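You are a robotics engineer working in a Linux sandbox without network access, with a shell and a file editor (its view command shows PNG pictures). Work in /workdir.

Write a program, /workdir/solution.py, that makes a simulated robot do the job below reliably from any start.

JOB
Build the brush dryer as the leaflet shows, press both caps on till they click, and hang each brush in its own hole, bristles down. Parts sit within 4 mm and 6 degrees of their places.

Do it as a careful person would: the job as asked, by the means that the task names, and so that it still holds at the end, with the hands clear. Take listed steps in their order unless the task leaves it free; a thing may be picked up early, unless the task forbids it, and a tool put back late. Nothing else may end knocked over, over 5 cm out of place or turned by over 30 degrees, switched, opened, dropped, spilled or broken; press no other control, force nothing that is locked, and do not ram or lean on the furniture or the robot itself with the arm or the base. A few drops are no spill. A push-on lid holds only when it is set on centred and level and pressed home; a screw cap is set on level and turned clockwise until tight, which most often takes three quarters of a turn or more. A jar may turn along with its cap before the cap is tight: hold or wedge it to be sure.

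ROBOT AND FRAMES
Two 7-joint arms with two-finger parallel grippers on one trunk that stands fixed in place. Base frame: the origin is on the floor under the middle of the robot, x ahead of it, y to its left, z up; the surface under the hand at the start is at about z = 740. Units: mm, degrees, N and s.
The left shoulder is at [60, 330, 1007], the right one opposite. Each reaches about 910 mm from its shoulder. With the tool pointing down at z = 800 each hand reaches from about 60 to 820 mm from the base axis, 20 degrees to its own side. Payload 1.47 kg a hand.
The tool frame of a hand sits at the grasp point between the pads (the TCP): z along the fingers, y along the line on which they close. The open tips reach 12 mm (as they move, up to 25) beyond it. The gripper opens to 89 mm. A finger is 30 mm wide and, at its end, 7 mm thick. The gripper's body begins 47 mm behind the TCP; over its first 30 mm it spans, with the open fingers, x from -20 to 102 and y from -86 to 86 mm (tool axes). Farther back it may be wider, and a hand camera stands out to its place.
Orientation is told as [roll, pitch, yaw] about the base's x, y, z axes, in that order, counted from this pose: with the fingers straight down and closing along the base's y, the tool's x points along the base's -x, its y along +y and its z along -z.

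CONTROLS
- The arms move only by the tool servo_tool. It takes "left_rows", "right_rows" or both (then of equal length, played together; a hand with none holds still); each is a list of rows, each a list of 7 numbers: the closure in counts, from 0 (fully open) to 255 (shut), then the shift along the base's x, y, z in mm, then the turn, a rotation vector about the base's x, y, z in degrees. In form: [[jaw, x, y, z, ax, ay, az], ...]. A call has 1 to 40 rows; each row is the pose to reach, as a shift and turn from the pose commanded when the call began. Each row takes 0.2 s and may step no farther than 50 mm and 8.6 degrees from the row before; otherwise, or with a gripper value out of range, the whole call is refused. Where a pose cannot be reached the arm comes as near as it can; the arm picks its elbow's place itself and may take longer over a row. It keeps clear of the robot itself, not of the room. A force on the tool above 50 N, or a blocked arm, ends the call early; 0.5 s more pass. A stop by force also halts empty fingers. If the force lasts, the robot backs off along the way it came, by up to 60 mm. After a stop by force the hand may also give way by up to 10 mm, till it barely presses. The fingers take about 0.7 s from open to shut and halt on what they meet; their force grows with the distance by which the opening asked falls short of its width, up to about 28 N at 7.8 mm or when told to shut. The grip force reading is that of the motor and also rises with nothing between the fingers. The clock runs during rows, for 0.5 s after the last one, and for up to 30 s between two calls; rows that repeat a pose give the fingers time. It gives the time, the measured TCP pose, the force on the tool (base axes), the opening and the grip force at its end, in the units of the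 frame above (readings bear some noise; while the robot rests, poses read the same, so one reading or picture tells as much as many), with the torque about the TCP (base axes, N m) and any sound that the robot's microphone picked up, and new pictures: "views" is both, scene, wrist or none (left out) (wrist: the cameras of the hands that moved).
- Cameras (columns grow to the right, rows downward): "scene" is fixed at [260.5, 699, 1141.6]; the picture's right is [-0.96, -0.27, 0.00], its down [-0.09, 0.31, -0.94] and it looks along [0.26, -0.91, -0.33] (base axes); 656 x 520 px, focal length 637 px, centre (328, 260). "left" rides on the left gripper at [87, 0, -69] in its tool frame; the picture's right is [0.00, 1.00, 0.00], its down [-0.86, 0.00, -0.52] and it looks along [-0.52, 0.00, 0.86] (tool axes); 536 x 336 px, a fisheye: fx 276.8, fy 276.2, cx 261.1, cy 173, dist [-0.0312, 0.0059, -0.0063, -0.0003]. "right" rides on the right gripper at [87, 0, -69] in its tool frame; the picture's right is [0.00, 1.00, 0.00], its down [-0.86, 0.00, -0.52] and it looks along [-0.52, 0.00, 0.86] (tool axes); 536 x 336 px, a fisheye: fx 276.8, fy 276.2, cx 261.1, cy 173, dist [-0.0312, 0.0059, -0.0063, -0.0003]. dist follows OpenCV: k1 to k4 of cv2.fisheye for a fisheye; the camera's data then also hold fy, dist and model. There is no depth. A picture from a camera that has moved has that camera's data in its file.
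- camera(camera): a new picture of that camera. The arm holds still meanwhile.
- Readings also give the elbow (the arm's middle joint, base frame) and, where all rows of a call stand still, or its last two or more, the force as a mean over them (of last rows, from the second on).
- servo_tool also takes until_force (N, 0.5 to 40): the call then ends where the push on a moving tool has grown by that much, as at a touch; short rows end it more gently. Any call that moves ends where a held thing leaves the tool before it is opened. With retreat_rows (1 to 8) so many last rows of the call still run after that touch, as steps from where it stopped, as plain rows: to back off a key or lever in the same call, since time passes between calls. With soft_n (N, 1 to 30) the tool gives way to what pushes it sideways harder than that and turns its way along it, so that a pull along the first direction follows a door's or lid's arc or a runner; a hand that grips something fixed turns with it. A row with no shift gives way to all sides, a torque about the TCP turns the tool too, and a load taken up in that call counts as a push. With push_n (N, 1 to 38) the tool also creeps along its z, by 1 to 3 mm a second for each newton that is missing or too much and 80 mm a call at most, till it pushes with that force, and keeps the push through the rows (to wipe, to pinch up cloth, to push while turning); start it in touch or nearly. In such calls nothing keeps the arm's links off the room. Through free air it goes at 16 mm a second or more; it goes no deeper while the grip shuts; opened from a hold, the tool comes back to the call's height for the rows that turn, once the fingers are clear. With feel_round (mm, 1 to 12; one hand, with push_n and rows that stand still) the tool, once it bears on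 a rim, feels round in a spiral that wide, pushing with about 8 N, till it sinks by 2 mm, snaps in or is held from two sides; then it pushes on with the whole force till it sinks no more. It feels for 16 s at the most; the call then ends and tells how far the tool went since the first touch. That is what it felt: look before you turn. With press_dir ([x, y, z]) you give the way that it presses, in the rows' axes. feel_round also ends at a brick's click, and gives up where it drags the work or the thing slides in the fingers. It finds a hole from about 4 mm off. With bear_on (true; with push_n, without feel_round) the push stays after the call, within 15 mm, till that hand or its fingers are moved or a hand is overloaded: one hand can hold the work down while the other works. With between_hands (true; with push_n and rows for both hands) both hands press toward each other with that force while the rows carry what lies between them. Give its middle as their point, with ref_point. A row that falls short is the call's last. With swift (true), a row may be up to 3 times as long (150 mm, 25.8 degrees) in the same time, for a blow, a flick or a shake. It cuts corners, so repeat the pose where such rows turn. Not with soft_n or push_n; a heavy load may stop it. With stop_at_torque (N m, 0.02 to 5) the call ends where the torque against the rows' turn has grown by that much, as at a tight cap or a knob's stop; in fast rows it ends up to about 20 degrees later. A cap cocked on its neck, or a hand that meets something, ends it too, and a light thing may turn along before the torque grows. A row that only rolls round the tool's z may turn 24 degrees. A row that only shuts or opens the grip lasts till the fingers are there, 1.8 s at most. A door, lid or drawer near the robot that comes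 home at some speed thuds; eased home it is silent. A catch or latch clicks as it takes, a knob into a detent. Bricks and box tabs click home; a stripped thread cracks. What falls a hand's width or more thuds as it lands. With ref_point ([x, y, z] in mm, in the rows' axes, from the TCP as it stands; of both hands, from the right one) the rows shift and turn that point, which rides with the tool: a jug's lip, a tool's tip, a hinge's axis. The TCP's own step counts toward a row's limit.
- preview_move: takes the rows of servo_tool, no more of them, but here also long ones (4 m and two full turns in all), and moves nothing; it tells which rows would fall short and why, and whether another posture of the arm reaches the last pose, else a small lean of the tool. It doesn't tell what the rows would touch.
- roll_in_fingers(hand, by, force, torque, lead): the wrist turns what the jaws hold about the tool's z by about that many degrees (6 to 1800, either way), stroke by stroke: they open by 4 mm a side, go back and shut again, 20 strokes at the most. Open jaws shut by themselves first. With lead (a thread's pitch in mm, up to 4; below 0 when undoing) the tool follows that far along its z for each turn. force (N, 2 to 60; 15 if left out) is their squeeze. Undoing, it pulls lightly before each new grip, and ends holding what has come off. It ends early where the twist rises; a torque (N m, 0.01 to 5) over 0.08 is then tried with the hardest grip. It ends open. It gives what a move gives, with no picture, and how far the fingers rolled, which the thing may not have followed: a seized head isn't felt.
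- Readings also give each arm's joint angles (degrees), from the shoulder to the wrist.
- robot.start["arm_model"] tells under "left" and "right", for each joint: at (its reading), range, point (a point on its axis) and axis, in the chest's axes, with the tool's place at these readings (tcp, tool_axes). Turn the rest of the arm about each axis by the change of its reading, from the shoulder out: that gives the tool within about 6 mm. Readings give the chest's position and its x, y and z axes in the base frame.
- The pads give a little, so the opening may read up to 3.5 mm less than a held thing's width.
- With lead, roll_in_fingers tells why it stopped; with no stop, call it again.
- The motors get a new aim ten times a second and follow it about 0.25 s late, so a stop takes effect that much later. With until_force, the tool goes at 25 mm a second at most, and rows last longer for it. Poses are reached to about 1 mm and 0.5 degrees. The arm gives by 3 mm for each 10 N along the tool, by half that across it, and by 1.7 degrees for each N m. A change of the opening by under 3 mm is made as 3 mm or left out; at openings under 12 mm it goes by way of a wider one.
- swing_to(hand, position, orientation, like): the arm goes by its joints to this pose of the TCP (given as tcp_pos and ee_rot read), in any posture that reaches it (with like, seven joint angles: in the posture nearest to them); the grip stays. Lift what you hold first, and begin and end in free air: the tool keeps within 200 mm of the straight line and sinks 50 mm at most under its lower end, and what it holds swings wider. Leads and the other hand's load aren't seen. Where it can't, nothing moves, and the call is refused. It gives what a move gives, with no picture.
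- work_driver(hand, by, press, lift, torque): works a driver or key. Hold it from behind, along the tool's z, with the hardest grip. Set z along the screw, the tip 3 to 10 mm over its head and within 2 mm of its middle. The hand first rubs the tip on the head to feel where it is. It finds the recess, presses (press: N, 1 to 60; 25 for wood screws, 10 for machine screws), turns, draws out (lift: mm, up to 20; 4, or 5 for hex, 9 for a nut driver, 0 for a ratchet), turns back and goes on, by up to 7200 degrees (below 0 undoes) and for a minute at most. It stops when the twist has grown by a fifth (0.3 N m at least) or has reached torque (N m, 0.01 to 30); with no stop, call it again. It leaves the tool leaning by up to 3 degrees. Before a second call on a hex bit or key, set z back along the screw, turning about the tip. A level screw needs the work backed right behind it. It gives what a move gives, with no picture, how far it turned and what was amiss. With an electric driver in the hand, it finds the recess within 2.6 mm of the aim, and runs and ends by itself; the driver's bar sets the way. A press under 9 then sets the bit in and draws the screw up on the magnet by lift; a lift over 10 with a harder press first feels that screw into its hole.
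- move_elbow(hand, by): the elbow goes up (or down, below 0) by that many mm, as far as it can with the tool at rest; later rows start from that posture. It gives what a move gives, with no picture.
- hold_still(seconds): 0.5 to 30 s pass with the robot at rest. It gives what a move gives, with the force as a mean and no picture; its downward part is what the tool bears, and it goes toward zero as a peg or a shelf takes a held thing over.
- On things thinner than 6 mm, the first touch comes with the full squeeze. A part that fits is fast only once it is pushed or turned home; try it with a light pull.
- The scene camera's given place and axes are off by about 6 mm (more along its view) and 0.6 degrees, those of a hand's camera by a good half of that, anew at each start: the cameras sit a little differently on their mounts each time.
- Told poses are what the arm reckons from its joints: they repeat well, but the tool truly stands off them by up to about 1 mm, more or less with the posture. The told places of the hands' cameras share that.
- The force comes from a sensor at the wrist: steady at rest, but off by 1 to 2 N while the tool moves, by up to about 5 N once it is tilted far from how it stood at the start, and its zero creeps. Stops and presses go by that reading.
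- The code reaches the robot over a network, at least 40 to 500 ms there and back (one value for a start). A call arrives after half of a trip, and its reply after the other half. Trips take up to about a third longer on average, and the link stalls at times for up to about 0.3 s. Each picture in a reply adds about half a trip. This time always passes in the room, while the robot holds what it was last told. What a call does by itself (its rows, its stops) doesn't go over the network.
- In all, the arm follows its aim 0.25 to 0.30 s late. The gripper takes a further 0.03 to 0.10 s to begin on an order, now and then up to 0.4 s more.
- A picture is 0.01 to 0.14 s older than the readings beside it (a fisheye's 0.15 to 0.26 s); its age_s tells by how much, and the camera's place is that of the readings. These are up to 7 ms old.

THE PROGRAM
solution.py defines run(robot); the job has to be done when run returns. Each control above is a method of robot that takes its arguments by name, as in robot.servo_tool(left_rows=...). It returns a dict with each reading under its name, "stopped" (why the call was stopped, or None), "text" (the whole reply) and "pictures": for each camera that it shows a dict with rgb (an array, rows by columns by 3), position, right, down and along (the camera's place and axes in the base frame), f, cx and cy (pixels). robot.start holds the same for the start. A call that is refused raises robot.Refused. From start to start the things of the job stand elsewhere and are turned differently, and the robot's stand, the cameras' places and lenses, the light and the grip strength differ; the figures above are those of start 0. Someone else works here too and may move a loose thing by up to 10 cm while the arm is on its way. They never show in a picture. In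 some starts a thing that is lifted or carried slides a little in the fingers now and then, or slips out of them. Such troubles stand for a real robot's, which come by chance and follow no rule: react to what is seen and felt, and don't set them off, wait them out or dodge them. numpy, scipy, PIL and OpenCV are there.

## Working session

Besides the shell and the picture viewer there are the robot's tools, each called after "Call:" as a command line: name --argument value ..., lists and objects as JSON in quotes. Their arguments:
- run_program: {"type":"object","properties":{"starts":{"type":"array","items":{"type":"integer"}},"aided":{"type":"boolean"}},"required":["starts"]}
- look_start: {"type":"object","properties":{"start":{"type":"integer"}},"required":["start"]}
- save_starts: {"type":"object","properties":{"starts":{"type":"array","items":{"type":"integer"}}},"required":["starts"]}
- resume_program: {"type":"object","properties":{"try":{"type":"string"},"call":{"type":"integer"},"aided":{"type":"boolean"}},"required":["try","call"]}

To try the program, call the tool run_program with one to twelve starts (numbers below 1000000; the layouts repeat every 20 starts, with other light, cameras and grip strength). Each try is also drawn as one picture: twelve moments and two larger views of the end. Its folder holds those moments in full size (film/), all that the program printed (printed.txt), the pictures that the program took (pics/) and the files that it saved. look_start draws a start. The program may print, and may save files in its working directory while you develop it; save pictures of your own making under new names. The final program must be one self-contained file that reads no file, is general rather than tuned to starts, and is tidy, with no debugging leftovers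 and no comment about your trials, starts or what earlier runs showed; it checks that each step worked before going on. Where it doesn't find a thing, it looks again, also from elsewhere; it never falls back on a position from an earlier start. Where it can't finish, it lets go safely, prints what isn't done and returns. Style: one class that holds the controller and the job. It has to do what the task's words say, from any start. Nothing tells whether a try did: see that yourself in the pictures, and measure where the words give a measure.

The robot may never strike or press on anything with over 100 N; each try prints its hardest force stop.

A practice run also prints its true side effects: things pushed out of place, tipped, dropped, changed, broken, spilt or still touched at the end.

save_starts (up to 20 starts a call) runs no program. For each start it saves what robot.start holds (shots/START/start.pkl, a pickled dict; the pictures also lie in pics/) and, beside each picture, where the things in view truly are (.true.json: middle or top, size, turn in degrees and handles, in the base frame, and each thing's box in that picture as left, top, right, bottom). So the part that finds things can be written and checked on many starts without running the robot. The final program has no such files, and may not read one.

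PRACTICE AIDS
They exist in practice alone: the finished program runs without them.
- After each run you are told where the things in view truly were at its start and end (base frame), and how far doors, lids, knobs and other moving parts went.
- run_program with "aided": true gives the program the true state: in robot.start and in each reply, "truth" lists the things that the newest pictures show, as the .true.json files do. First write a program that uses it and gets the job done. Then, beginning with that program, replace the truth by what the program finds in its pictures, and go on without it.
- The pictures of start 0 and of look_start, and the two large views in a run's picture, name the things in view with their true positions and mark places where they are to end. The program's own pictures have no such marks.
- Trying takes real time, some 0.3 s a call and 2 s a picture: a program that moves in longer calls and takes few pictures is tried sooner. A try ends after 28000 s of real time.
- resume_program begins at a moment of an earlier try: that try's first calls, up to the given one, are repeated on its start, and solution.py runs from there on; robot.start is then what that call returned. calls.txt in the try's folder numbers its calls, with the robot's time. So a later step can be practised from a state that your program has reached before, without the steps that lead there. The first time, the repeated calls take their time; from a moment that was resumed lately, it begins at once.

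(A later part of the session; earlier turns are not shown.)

Call:
run_program --starts '[40,41,42,43,44,45,46,47,48,50,53,56]' --aided true

```text
start 40: the program ran to its end; ended at 635 s after 440 calls; force stops 0; side effects: none; picture: runs/029_start40/film.png
truly, at the start (base frame, mm): brush rail middle [480.0, -55.0, 765.0], turned -90.0 degrees; square post middle [414.0, 30.0, 802.0], turned -90.0 degrees; square post middle [414.0, -140.0, 802.0], turned -90.0 degrees; pink blush brush middle [500.0, -262.0, 769.0], turned -90.0 degrees; black buffing brush middle [503.0, 196.0, 768.0], turned -90.0 degrees; teal contour brush middle [502.0, 112.0, 767.0], turned -90.0 degrees; red concealer brush middle [505.0, -304.0, 766.0], turned -90.0 degrees; purple blending brush middle [504.0, 154.0, 765.0], turned -90.0 degrees; yellow liner brush middle [508.0, -220.0, 764.0], turned -90.0 degrees; post cap middle [395.0, 151.0, 756.0], turned 178.0 degrees; post cap middle [421.0, -187.0, 756.0], turned -95.0 degrees; green work board middle [518.0, -55.0, 756.0], turned -90.0 degrees; dryer foot middle [573.0, -55.0, 761.0], turned -90.0 degrees; dryer leaflet middle [823.0, -38.0, 873.0], turned -93.0 degrees
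truly, at the end (base frame, mm): brush rail middle [573.0, -55.0, 845.0], turned -90.0 degrees; square post middle [572.0, 63.0, 809.0], turned -90.0 degrees; square post middle [573.0, -172.0, 809.0], turned -90.0 degrees; pink blush brush middle [500.0, -262.0, 769.0], turned -90.0 degrees; black buffing brush middle [503.0, 196.0, 768.0], turned -90.0 degrees; teal contour brush middle [502.0, 112.0, 767.0], turned -90.0 degrees; red concealer brush middle [505.0, -304.0, 766.0], turned -90.0 degrees; purple blending brush middle [504.0, 154.0, 765.0], turned -90.0 degrees; yellow liner brush middle [508.0, -220.0, 764.0], turned -90.0 degrees; post cap middle [572.0, 63.0, 861.0], turned 178.0 degrees; post cap middle [573.0, -172.0, 861.0], turned -67.0 degrees
rail: DROP from [-38.  -0.  50.]
  lies [(array([-37.,   0.,  17.]), -90.0, 0)] found
left cap: DROP from [-124.  207.   40.]
  lies [(array([-123.,  206.,    8.]), 177.0, 0)] found
right cap: DROP from [  56. -118.  135.]
  lies [(array([  55., -117.,  114.]), -67.0, 0)] found
Not done: pink brush, black brush, teal brush, red brush, purple brush, yellow brush
t 635.0 calls 440 pecks {}

start 41: the program ran to its end; ended at 503 s after 354 calls; force stops 0; side effects: none; picture: runs/029_start41/film.png
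truly, at the start (base frame, mm): brush rail middle [430.0, -55.0, 765.0], turned -90.0 degrees; square post middle [364.0, 30.0, 802.0], turned -90.0 degrees; square post middle [364.0, -140.0, 802.0], turned -90.0 degrees; pink blush brush middle [450.0, -262.0, 769.0], turned -90.0 degrees; black buffing brush middle [453.0, 196.0, 768.0], turned -90.0 degrees; teal contour brush middle [452.0, 112.0, 767.0], turned -90.0 degrees; red concealer brush middle [455.0, -304.0, 766.0], turned -90.0 degrees; purple blending brush middle [454.0, 154.0, 765.0], turned -90.0 degrees; yellow liner brush middle [458.0, -220.0, 764.0], turned -90.0 degrees; post cap middle [289.0, -122.0, 749.0], turned 106.0 degrees; post cap middle [282.0, -167.0, 749.0], turned 150.0 degrees; green work board middle [468.0, -55.0, 756.0], turned -90.0 degrees; dryer foot middle [523.0, -55.0, 761.0], turned -90.0 degrees; dryer leaflet middle [736.0, -29.0, 873.0], turned -87.0 degrees
truly, at the end (base frame, mm): brush rail middle [524.0, -55.0, 845.0], turned -90.0 degrees; square post middle [523.0, 63.0, 809.0], turned -90.0 degrees; square post middle [523.0, -173.0, 809.0], turned -90.0 degrees; pink blush brush middle [450.0, -262.0, 769.0], turned -90.0 degrees; black buffing brush middle [453.0, 196.0, 768.0], turned -90.0 degrees; teal contour brush middle [452.0, 112.0, 767.0], turned -90.0 degrees; red concealer brush middle [455.0, -304.0, 766.0], turned -90.0 degrees; purple blending brush middle [454.0, 154.0, 765.0], turned -90.0 degrees; yellow liner brush middle [458.0, -220.0, 764.0], turned -90.0 degrees; post cap middle [523.0, 63.0, 861.0], turned 106.0 degrees; post cap middle [523.0, -172.0, 861.0], turned 139.0 degrees
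right post: DROP from [  55. -118.   46.]
  lies [(array([  55., -118.,   60.]), -90.0, 0)] found
right cap: DROP from [  55. -117.  135.]
  lies [(array([  55., -117.,  114.]), 139.0, 0)] found
Not done: pink brush, black brush, teal brush, red brush, purple brush, yellow brush
t 503.3 calls 354 pecks {}

start 42: the program ran to its end; ended at 797 s after 586 calls; force stops 0; side effects: none; picture: runs/029_start42/film.png
truly, at the start (base frame, mm): brush rail middle [530.0, 45.0, 765.0], turned -90.0 degrees; square post middle [464.0, 130.0, 802.0], turned -90.0 degrees; square post middle [464.0, -40.0, 802.0], turned -90.0 degrees; pink blush brush middle [550.0, -162.0, 769.0], turned -90.0 degrees; black buffing brush middle [553.0, 296.0, 768.0], turned -90.0 degrees; teal contour brush middle [552.0, 212.0, 767.0], turned -90.0 degrees; red concealer brush middle [555.0, -204.0, 766.0], turned -90.0 degrees; purple blending brush middle [554.0, 254.0, 765.0], turned -90.0 degrees; yellow liner brush middle [558.0, -120.0, 764.0], turned -90.0 degrees; post cap middle [404.0, -124.0, 749.0], turned -84.0 degrees; post cap middle [409.0, 243.0, 749.0], turned 92.0 degrees; green work board middle [568.0, 45.0, 756.0], turned -90.0 degrees; dryer foot middle [623.0, 45.0, 761.0], turned -90.0 degrees
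truly, at the end (base frame, mm): brush rail middle [624.0, 45.0, 845.0], turned -90.0 degrees; square post middle [623.0, 164.0, 808.0], turned -90.0 degrees; square post middle [623.0, -72.0, 808.0], turned -90.0 degrees; pink blush brush middle [550.0, -162.0, 769.0], turned -90.0 degrees; black buffing brush middle [553.0, 296.0, 768.0], turned -90.0 degrees; teal contour brush middle [552.0, 212.0, 767.0], turned -90.0 degrees; red concealer brush middle [555.0, -204.0, 766.0], turned -90.0 degrees; purple blending brush middle [554.0, 254.0, 765.0], turned -90.0 degrees; yellow liner brush middle [558.0, -120.0, 764.0], turned -90.0 degrees; post cap middle [404.0, -124.0, 749.0], turned -84.0 degrees; post cap middle [446.0, 252.0, 760.0], turned 65.0 degrees
left post: DROP from [ 55. 118.  46.]
  lies [(array([ 54., 121.,  60.]), -90.0, 0)] found
right post: DROP from [  55. -117.   46.]
  lies [(array([  54., -115.,   60.]), -90.0, 0)] found
left cap: DROP from [-150.  198.   41.]
  lies [(array([-123.,  207.,   12.]), 65.0, 121)] LOST
left cap: it is nowhere to be seen
Not done: left cap, right cap, pink brush, black brush, teal brush, red brush, purple brush, yellow brush
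t 796.5 calls 586 pecks {}

start 43: the program ran to its end; ended at 1003 s after 788 calls; force stops 0; side effects: none; picture: runs/029_start43/film.png
truly, at the start (base frame, mm): brush rail middle [530.0, -5.0, 765.0], turned -90.0 degrees; square post middle [464.0, 80.0, 802.0], turned -90.0 degrees; square post middle [464.0, -90.0, 802.0], turned -90.0 degrees; pink blush brush middle [550.0, -212.0, 769.0], turned -90.0 degrees; black buffing brush middle [553.0, 246.0, 768.0], turned -90.0 degrees; teal contour brush middle [552.0, 162.0, 767.0], turned -90.0 degrees; red concealer brush middle [555.0, -254.0, 766.0], turned -90.0 degrees; purple blending brush middle [554.0, 204.0, 765.0], turned -90.0 degrees; yellow liner brush middle [558.0, -170.0, 764.0], turned -90.0 degrees; post cap middle [549.0, 318.0, 749.0], turned -1.0 degrees; post cap middle [528.0, -311.0, 749.0], turned -175.0 degrees; green work board middle [568.0, -5.0, 756.0], turned -90.0 degrees; dryer foot middle [623.0, -5.0, 761.0], turned -90.0 degrees
truly, at the end (base frame, mm): brush rail middle [619.0, -13.0, 830.0], turned -91.0 degrees; square post middle [622.0, 108.0, 809.0], turned -95.0 degrees; square post middle [678.0, -124.0, 763.0], turned -96.0 degrees; pink blush brush middle [550.0, -212.0, 769.0], turned -90.0 degrees; black buffing brush middle [553.0, 246.0, 768.0], turned -90.0 degrees; teal contour brush middle [552.0, 162.0, 767.0], turned -90.0 degrees; red concealer brush middle [555.0, -254.0, 766.0], turned -90.0 degrees; purple blending brush middle [554.0, 204.0, 765.0], turned -90.0 degrees; yellow liner brush middle [557.0, -170.0, 764.0], turned -90.0 degrees; post cap middle [549.0, 318.0, 749.0], turned -1.0 degrees; post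 cap middle [528.0, -311.0, 749.0], turned -175.0 degrees
left post: DROP from [-103.   84.   40.]
  lies [(array([-104.,   85.,   54.]), -90.0, 0)] found
right post: DROP from [ -25. -101.   43.]
  lies [(array([-104.,  -84.,   54.]), -92.0, 0)] found
right post: it does not go in
right post: it is not seen in its seat
rail: it does not go in
rail: DROP from [-38.   0.  89.]
  lies [(array([-36.,   0.,  17.]), -91.0, 0)] found
rail: the foot is not as expected
rail: it is not seen in its seat
rail: the left hand cannot reach [ 612.   -7. 1083.]
Not done: rail, left cap, right cap, pink brush, black brush, teal brush, red brush, purple brush, yellow brush
t 1002.9 calls 788 pecks {'right post': 31, 'rail': 35}

start 44: the program ran to its end; ended at 817 s after 628 calls; force stops 0; side effects: none; picture: runs/029_start44/film.png
truly, at the start (base frame, mm): brush rail middle [430.0, -55.0, 765.0], turned -90.0 degrees; square post middle [364.0, 30.0, 802.0], turned -90.0 degrees; square post middle [364.0, -140.0, 802.0], turned -90.0 degrees; pink blush brush middle [450.0, -262.0, 769.0], turned -90.0 degrees; black buffing brush middle [453.0, 196.0, 768.0], turned -90.0 degrees; teal contour brush middle [452.0, 112.0, 767.0], turned -90.0 degrees; red concealer brush middle [455.0, -304.0, 766.0], turned -90.0 degrees; purple blending brush middle [454.0, 154.0, 765.0], turned -90.0 degrees; yellow liner brush middle [458.0, -220.0, 764.0], turned -90.0 degrees; post cap middle [345.0, -92.0, 756.0], turned 93.0 degrees; post cap middle [304.0, -14.0, 749.0], turned -116.0 degrees; dryer foot middle [523.0, -55.0, 761.0], turned -90.0 degrees; green work board middle [468.0, -55.0, 756.0], turned -90.0 degrees; dryer leaflet middle [774.0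, -14.0, 873.0], turned -96.0 degrees
truly, at the end (base frame, mm): brush rail middle [523.0, -55.0, 845.0], turned -90.0 degrees; square post middle [522.0, 63.0, 808.0], turned -90.0 degrees; square post middle [522.0, -173.0, 808.0], turned -90.0 degrees; pink blush brush middle [450.0, -262.0, 769.0], turned -90.0 degrees; black buffing brush middle [453.0, 196.0, 768.0], turned -90.0 degrees; teal contour brush middle [452.0, 112.0, 767.0], turned -90.0 degrees; red concealer brush middle [455.0, -304.0, 766.0], turned -90.0 degrees; purple blending brush middle [454.0, 154.0, 765.0], turned -90.0 degrees; yellow liner brush middle [457.0, -220.0, 764.0], turned -90.0 degrees; post cap middle [345.0, -92.0, 756.0], turned 93.0 degrees; post cap middle [522.0, 63.0, 862.0], turned -117.0 degrees
right post: DROP from [ -25. -102.   43.]
  lies [(array([-104.,  -86.,   54.]), -90.0, 0)] found
rail: DROP from [-38.  -1.  69.]
solution.py:511: RuntimeWarning: invalid value encountered in power
  red, green, blue = np.moveaxis(np.log(light ** (1 / 2.2) + 0.04), -1, 0)
  lies [(array([-39.,  -0.,  17.]), -90.0, 0)] found
left cap: DROP from [ 54. 118. 135.]
  lies [(array([ 53., 118., 114.]), -117.0, 0)] LOST
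left cap: it is nowhere to be seen
Not done: left cap, right cap, pink brush, black brush, teal brush, red brush, purple brush, yellow brush
t 816.6 calls 628 pecks {'right post': 2}

start 45: the program ran to its end; ended at 501 s after 393 calls; force stops 0; side effects: none; picture: runs/029_start45/film.png
truly, at the start (base frame, mm): brush rail middle [580.0, -105.0, 765.0], turned -90.0 degrees; square post middle [514.0, -20.0, 802.0], turned -90.0 degrees; square post middle [514.0, -190.0, 802.0], turned -90.0 degrees; pink blush brush middle [600.0, -312.0, 769.0], turned -90.0 degrees; black buffing brush middle [603.0, 146.0, 768.0], turned -90.0 degrees; teal contour brush middle [602.0, 62.0, 767.0], turned -90.0 degrees; red concealer brush middle [605.0, -354.0, 766.0], turned -90.0 degrees; purple blending brush middle [604.0, 104.0, 765.0], turned -90.0 degrees; yellow liner brush middle [608.0, -270.0, 764.0], turned -90.0 degrees; post cap middle [453.0, -253.0, 749.0], turned -105.0 degrees; post cap middle [482.0, 66.0, 756.0], turned 40.0 degrees; green work board middle [618.0, -105.0, 756.0], turned -90.0 degrees; dryer foot middle [673.0, -105.0, 761.0], turned -90.0 degrees
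truly, at the end (base frame, mm): brush rail middle [673.0, -104.0, 845.0], turned -90.0 degrees; square post middle [672.0, 13.0, 808.0], turned -90.0 degrees; square post middle [674.0, -222.0, 808.0], turned -90.0 degrees; pink blush brush middle [600.0, -312.0, 769.0], turned -90.0 degrees; black buffing brush middle [603.0, 146.0, 768.0], turned -90.0 degrees; teal contour brush middle [602.0, 62.0, 767.0], turned -90.0 degrees; red concealer brush middle [605.0, -354.0, 766.0], turned -90.0 degrees; purple blending brush middle [604.0, 104.0, 765.0], turned -90.0 degrees; yellow liner brush middle [608.0, -270.0, 764.0], turned -90.0 degrees; post cap middle [674.0, -222.0, 861.0], turned -87.0 degrees; post cap middle [672.0, 13.0, 861.0], turned 38.0 degrees
right post: DROP from [-104.  -86.   59.]
  lies [(array([-104.,  -84.,   54.]), -90.0, 0)] found
right cap: DROP from [  56. -118.  135.]
  lies [(array([  55., -116.,  114.]), -87.0, 0)] found
Not done: pink brush, black brush, teal brush, red brush, purple brush, yellow brush
t 500.7 calls 393 pecks {}

start 46: the program ran to its end; ended at 237 s after 164 calls; force stops 0; side effects: none; picture: runs/029_start46/film.png
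truly, at the start (base frame, mm): brush rail middle [480.0, 45.0, 765.0], turned -90.0 degrees; square post middle [414.0, 130.0, 802.0], turned -90.0 degrees; square post middle [414.0, -40.0, 802.0], turned -90.0 degrees; pink blush brush middle [500.0, -162.0, 769.0], turned -90.0 degrees; black buffing brush middle [503.0, 296.0, 768.0], turned -90.0 degrees; teal contour brush middle [502.0, 212.0, 767.0], turned -90.0 degrees; red concealer brush middle [505.0, -204.0, 766.0], turned -90.0 degrees; purple blending brush middle [504.0, 254.0, 765.0], turned -90.0 degrees; yellow liner brush middle [508.0, -120.0, 764.0], turned -90.0 degrees; post cap middle [480.0, 345.0, 749.0], turned -25.0 degrees; post cap middle [416.0, -278.0, 749.0], turned 34.0 degrees; green work board middle [518.0, 45.0, 756.0], turned -90.0 degrees; dryer foot middle [573.0, 45.0, 761.0], turned -90.0 degrees
truly, at the end (base frame, mm): brush rail middle [480.0, 45.0, 765.0], turned -90.0 degrees; square post middle [573.0, 164.0, 808.0], turned -90.0 degrees; square post middle [414.0, -40.0, 802.0], turned -90.0 degrees; pink blush brush middle [500.0, -162.0, 769.0], turned -90.0 degrees; black buffing brush middle [503.0, 296.0, 768.0], turned -90.0 degrees; teal contour brush middle [502.0, 212.0, 767.0], turned -90.0 degrees; red concealer brush middle [505.0, -204.0, 766.0], turned -90.0 degrees; purple blending brush middle [504.0, 254.0, 765.0], turned -90.0 degrees; yellow liner brush middle [508.0, -120.0, 764.0], turned -90.0 degrees; post cap middle [480.0, 345.0, 749.0], turned -25.0 degrees; post cap middle [416.0, -278.0, 749.0], turned 34.0 degrees
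left post: DROP from [ 55. 118.  46.]
  lies [(array([ 55., 119.,  60.]), -90.0, 0)] found
left post: no hand can take it as it lies
left post: no hand can take it as it lies
left post: no hand can take it as it lies
left post: no hand can take it as it lies
Not done: left post, right post, rail, left cap, right cap, pink brush, black brush, teal brush, red brush, purple brush, yellow brush
t 236.6 calls 164 pecks {}

start 47: the program ran to its end; ended at 604 s after 461 calls; force stops 0; side effects: none; picture: runs/029_start47/film.png
truly, at the start (base frame, mm): brush rail middle [380.0, 95.0, 765.0], turned -90.0 degrees; square post middle [314.0, 180.0, 802.0], turned -90.0 degrees; square post middle [314.0, 10.0, 802.0], turned -90.0 degrees; pink blush brush middle [400.0, -112.0, 769.0], turned -90.0 degrees; black buffing brush middle [403.0, 346.0, 768.0], turned -90.0 degrees; teal contour brush middle [402.0, 262.0, 767.0], turned -90.0 degrees; red concealer brush middle [405.0, -154.0, 766.0], turned -90.0 degrees; purple blending brush middle [404.0, 304.0, 765.0], turned -90.0 degrees; yellow liner brush middle [408.0, -70.0, 764.0], turned -90.0 degrees; post cap middle [262.0, 110.0, 749.0], turned 108.0 degrees; post cap middle [252.0, 43.0, 749.0], turned 129.0 degrees; dryer foot middle [473.0, 95.0, 761.0], turned -90.0 degrees; green work board middle [418.0, 95.0, 756.0], turned -90.0 degrees; dryer leaflet middle [726.0, 48.0, 873.0], turned -94.0 degrees
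truly, at the end (base frame, mm): brush rail middle [473.0, 95.0, 845.0], turned -90.0 degrees; square post middle [473.0, 213.0, 809.0], turned -90.0 degrees; square post middle [473.0, -23.0, 809.0], turned -90.0 degrees; pink blush brush middle [400.0, -112.0, 769.0], turned -90.0 degrees; black buffing brush middle [403.0, 346.0, 768.0], turned -90.0 degrees; teal contour brush middle [402.0, 262.0, 767.0], turned -90.0 degrees; red concealer brush middle [405.0, -154.0, 766.0], turned -90.0 degrees; purple blending brush middle [404.0, 304.0, 765.0], turned -90.0 degrees; yellow liner brush middle [408.0, -70.0, 764.0], turned -90.0 degrees; post cap middle [473.0, 212.0, 861.0], turned 108.0 degrees; post cap middle [473.0, -23.0, 861.0], turned 121.0 degrees
rail: DROP from [ 56.  -1. 135.]
solution.py:511: RuntimeWarning: invalid value encountered in power
  red, green, blue = np.moveaxis(np.log(light ** (1 / 2.2) + 0.04), -1, 0)
  lies [(array([55., -0., 97.]), -90.0, 0)] found
left cap: DROP from [ 55. 118. 136.]
  lies [(array([ 55., 118., 114.]), 108.0, 0)] found
right cap: DROP from [  55. -118.  135.]
  lies [(array([  55., -118.,  114.]), 121.0, 0)] found
right cap: it is no longer seen in its seat
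right cap: it is no longer seen in its seat
right cap: it is no longer seen in its seat
right cap: it is no longer seen in its seat
Not done: right cap, pink brush, black brush, teal brush, red brush, purple brush, yellow brush
t 603.8 calls 461 pecks {}

start 48: the program ran to its end; ended at 864 s after 504 calls; force stops 0; side effects: none; picture: runs/029_start48/film.png
truly, at the start (base frame, mm): brush rail middle [480.0, -55.0, 765.0], turned -90.0 degrees; square post middle [414.0, 30.0, 802.0], turned -90.0 degrees; square post middle [414.0, -140.0, 802.0], turned -90.0 degrees; pink blush brush middle [500.0, -262.0, 769.0], turned -90.0 degrees; black buffing brush middle [503.0, 196.0, 768.0], turned -90.0 degrees; teal contour brush middle [502.0, 112.0, 767.0], turned -90.0 degrees; red concealer brush middle [505.0, -304.0, 766.0], turned -90.0 degrees; purple blending brush middle [504.0, 154.0, 765.0], turned -90.0 degrees; yellow liner brush middle [508.0, -220.0, 764.0], turned -90.0 degrees; post cap middle [538.0, 258.0, 749.0], turned -168.0 degrees; post cap middle [355.0, -175.0, 749.0], turned 41.0 degrees; green work board middle [518.0, -55.0, 756.0], turned -90.0 degrees; dryer foot middle [573.0, -55.0, 761.0], turned -90.0 degrees
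truly, at the end (base frame, mm): brush rail middle [574.0, -55.0, 845.0], turned -90.0 degrees; square post middle [573.0, 63.0, 808.0], turned -90.0 degrees; square post middle [574.0, -173.0, 808.0], turned -90.0 degrees; pink blush brush middle [500.0, -262.0, 769.0], turned -90.0 degrees; black buffing brush middle [503.0, 196.0, 768.0], turned -90.0 degrees; teal contour brush middle [502.0, 112.0, 767.0], turned -90.0 degrees; red concealer brush middle [505.0, -304.0, 766.0], turned -90.0 degrees; purple blending brush middle [504.0, 153.0, 765.0], turned -90.0 degrees; yellow liner brush middle [508.0, -220.0, 764.0], turned -90.0 degrees; post cap middle [643.0, 288.0, 748.0], turned 171.0 degrees; post cap middle [355.0, -175.0, 749.0], turned 41.0 degrees
left post: DROP from [-103.   85.   40.]
  lies [(array([-105.,   93.,   55.]), -90.0, 10)] found
left cap: DROP from [ 38. 216.  83.]
  lies [(array([125., 343.,   0.]), 171.0, 180)] LOST
left cap: it is nowhere to be seen
Not done: left cap, right cap, pink brush, black brush, teal brush, red brush, purple brush, yellow brush
t 864.1 calls 504 pecks {}

start 50: the program ran to its end; ended at 492 s after 408 calls; force stops 0; side effects: none; picture: runs/029_start50/film.png
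truly, at the start (base frame, mm): brush rail middle [530.0, -5.0, 765.0], turned -90.0 degrees; square post middle [464.0, 80.0, 802.0], turned -90.0 degrees; square post middle [464.0, -90.0, 802.0], turned -90.0 degrees; pink blush brush middle [550.0, -212.0, 769.0], turned -90.0 degrees; black buffing brush middle [553.0, 246.0, 768.0], turned -90.0 degrees; teal contour brush middle [552.0, 162.0, 767.0], turned -90.0 degrees; red concealer brush middle [555.0, -254.0, 766.0], turned -90.0 degrees; purple blending brush middle [554.0, 204.0, 765.0], turned -90.0 degrees; yellow liner brush middle [558.0, -170.0, 764.0], turned -90.0 degrees; post cap middle [403.0, 135.0, 749.0], turned 27.0 degrees; post cap middle [409.0, 91.0, 749.0], turned -96.0 degrees; green work board middle [568.0, -5.0, 756.0], turned -90.0 degrees; dryer foot middle [623.0, -5.0, 761.0], turned -90.0 degrees
truly, at the end (base frame, mm): brush rail middle [530.0, -5.0, 765.0], turned -90.0 degrees; square post middle [621.0, 110.0, 816.0], turned -87.0 degrees; square post middle [681.0, -114.0, 767.0], turned -86.0 degrees; pink blush brush middle [550.0, -212.0, 769.0], turned -90.0 degrees; black buffing brush middle [553.0, 246.0, 768.0], turned -90.0 degrees; teal contour brush middle [552.0, 162.0, 767.0], turned -90.0 degrees; red concealer brush middle [555.0, -254.0, 766.0], turned -90.0 degrees; purple blending brush middle [554.0, 204.0, 765.0], turned -90.0 degrees; yellow liner brush middle [557.0, -170.0, 764.0], turned -90.0 degrees; post cap middle [403.0, 135.0, 749.0], turned 27.0 degrees; post cap middle [409.0, 91.0, 749.0], turned -96.0 degrees
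left post: DROP from [-24. 101.  43.]
  lies [(array([-104.,   85.,   54.]), -90.0, 0)] found
left post: it does not go in
left post: it is not seen in its seat
right post: DROP from [  53. -114.   46.]
  lies [(array([ 113., -109.,   19.]), -86.0, 114)] found
right post: no hand can take it as it lies
right post: no hand can take it as it lies
right post: no hand can take it as it lies
right post: no hand can take it as it lies
Not done: right post, rail, left cap, right cap, pink brush, black brush, teal brush, red brush, purple brush, yellow brush
t 491.8 calls 408 pecks {'left post': 26}

start 53: the program ran to its end; ended at 696 s after 447 calls; force stops 0; side effects: none; picture: runs/029_start53/film.png
truly, at the start (base frame, mm): brush rail middle [480.0, 95.0, 765.0], turned -90.0 degrees; square post middle [414.0, 180.0, 802.0], turned -90.0 degrees; square post middle [414.0, 10.0, 802.0], turned -90.0 degrees; pink blush brush middle [500.0, -112.0, 769.0], turned -90.0 degrees; black buffing brush middle [503.0, 346.0, 768.0], turned -90.0 degrees; teal contour brush middle [502.0, 262.0, 767.0], turned -90.0 degrees; red concealer brush middle [505.0, -154.0, 766.0], turned -90.0 degrees; purple blending brush middle [504.0, 304.0, 765.0], turned -90.0 degrees; yellow liner brush middle [508.0, -70.0, 764.0], turned -90.0 degrees; post cap middle [351.0, 169.0, 749.0], turned 117.0 degrees; post cap middle [348.0, 62.0, 749.0], turned 92.0 degrees; green work board middle [518.0, 95.0, 756.0], turned -90.0 degrees; dryer foot middle [573.0, 95.0, 761.0], turned -90.0 degrees
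truly, at the end (base frame, mm): brush rail middle [573.0, 96.0, 845.0], turned -90.0 degrees; square post middle [573.0, 213.0, 808.0], turned -90.0 degrees; square post middle [572.0, -23.0, 808.0], turned -90.0 degrees; pink blush brush middle [500.0, -112.0, 769.0], turned -90.0 degrees; black buffing brush middle [503.0, 346.0, 768.0], turned -90.0 degrees; teal contour brush middle [502.0, 262.0, 767.0], turned -90.0 degrees; red concealer brush middle [505.0, -154.0, 766.0], turned -90.0 degrees; purple blending brush middle [504.0, 304.0, 765.0], turned -90.0 degrees; yellow liner brush middle [508.0, -70.0, 764.0], turned -90.0 degrees; post cap middle [573.0, 213.0, 861.0], turned 132.0 degrees; post cap middle [450.0, 49.0, 756.0], turned -55.0 degrees
left post: DROP from [ 55. 118.  60.]
  lies [(array([ 54., 118.,  60.]), -90.0, 0)] found
left cap: DROP from [ 55. 118. 137.]
  lies [(array([ 54., 118., 114.]), 131.0, 0)] found
right cap: DROP from [-59. -74.  83.]
  lies [(array([-69., -46.,   8.]), -55.0, 180)] found
right cap: no hand can take it as it lies
right cap: no hand can take it as it lies
right cap: no hand can take it as it lies
right cap: no hand can take it as it lies
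Not done: right cap, pink brush, black brush, teal brush, red brush, purple brush, yellow brush
t 695.5 calls 447 pecks {}

start 56: the program ran to its end; ended at 1060 s after 667 calls; force stops 0; side effects: none; picture: runs/029_start56/film.png
truly, at the start (base frame, mm): brush rail middle [480.0, 45.0, 765.0], turned -90.0 degrees; square post middle [414.0, 130.0, 802.0], turned -90.0 degrees; square post middle [414.0, -40.0, 802.0], turned -90.0 degrees; pink blush brush middle [500.0, -162.0, 769.0], turned -90.0 degrees; black buffing brush middle [503.0, 296.0, 768.0], turned -90.0 degrees; teal contour brush middle [502.0, 212.0, 767.0], turned -90.0 degrees; red concealer brush middle [505.0, -204.0, 766.0], turned -90.0 degrees; purple blending brush middle [504.0, 254.0, 765.0], turned -90.0 degrees; yellow liner brush middle [508.0, -120.0, 764.0], turned -90.0 degrees; post cap middle [388.0, -128.0, 756.0], turned 133.0 degrees; post cap middle [494.0, -300.0, 749.0], turned -117.0 degrees; green work board middle [518.0, 45.0, 756.0], turned -90.0 degrees; dryer foot middle [573.0, 45.0, 761.0], turned -90.0 degrees; dryer leaflet middle [819.0, 31.0, 873.0], turned -81.0 degrees
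truly, at the end (base frame, mm): brush rail middle [573.0, 45.0, 845.0], turned -90.0 degrees; square post middle [573.0, 163.0, 808.0], turned -90.0 degrees; square post middle [572.0, -72.0, 809.0], turned -91.0 degrees; pink blush brush middle [500.0, -162.0, 769.0], turned -90.0 degrees; black buffing brush middle [503.0, 296.0, 768.0], turned -90.0 degrees; teal contour brush middle [502.0, 212.0, 767.0], turned -90.0 degrees; red concealer brush middle [505.0, -204.0, 766.0], turned -90.0 degrees; purple blending brush middle [504.0, 254.0, 765.0], turned -90.0 degrees; yellow liner brush middle [508.0, -120.0, 764.0], turned -90.0 degrees; post cap middle [573.0, 163.0, 861.0], turned -44.0 degrees; post cap middle [572.0, -72.0, 861.0], turned -123.0 degrees
left post: DROP from [-24. 100.  43.]
  lies [(array([-76.,  84.,  28.]), -92.0, 80)] found
right post: DROP from [ -25. -101.   43.]
  lies [(array([-104.,  -85.,   54.]), -90.0, 0)] found
rail: DROP from [ 55.   0. 135.]
  lies [(array([55., -0., 97.]), -90.0, 0)] found
left cap: DROP from [-69. -77.  85.]
  lies [(array([-69., -77.,   8.]), 131.0, 0)] found
right cap: DROP from [ -23. -345.   32.]
  lies [(array([ -23., -357.,    1.]), -124.0, 0)] found
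left cap: it is no longer seen in its seat
Not done: pink brush, black brush, teal brush, red brush, purple brush, yellow brush
t 1060.2 calls 667 pecks {'left post': 2, 'right post': 2}
```

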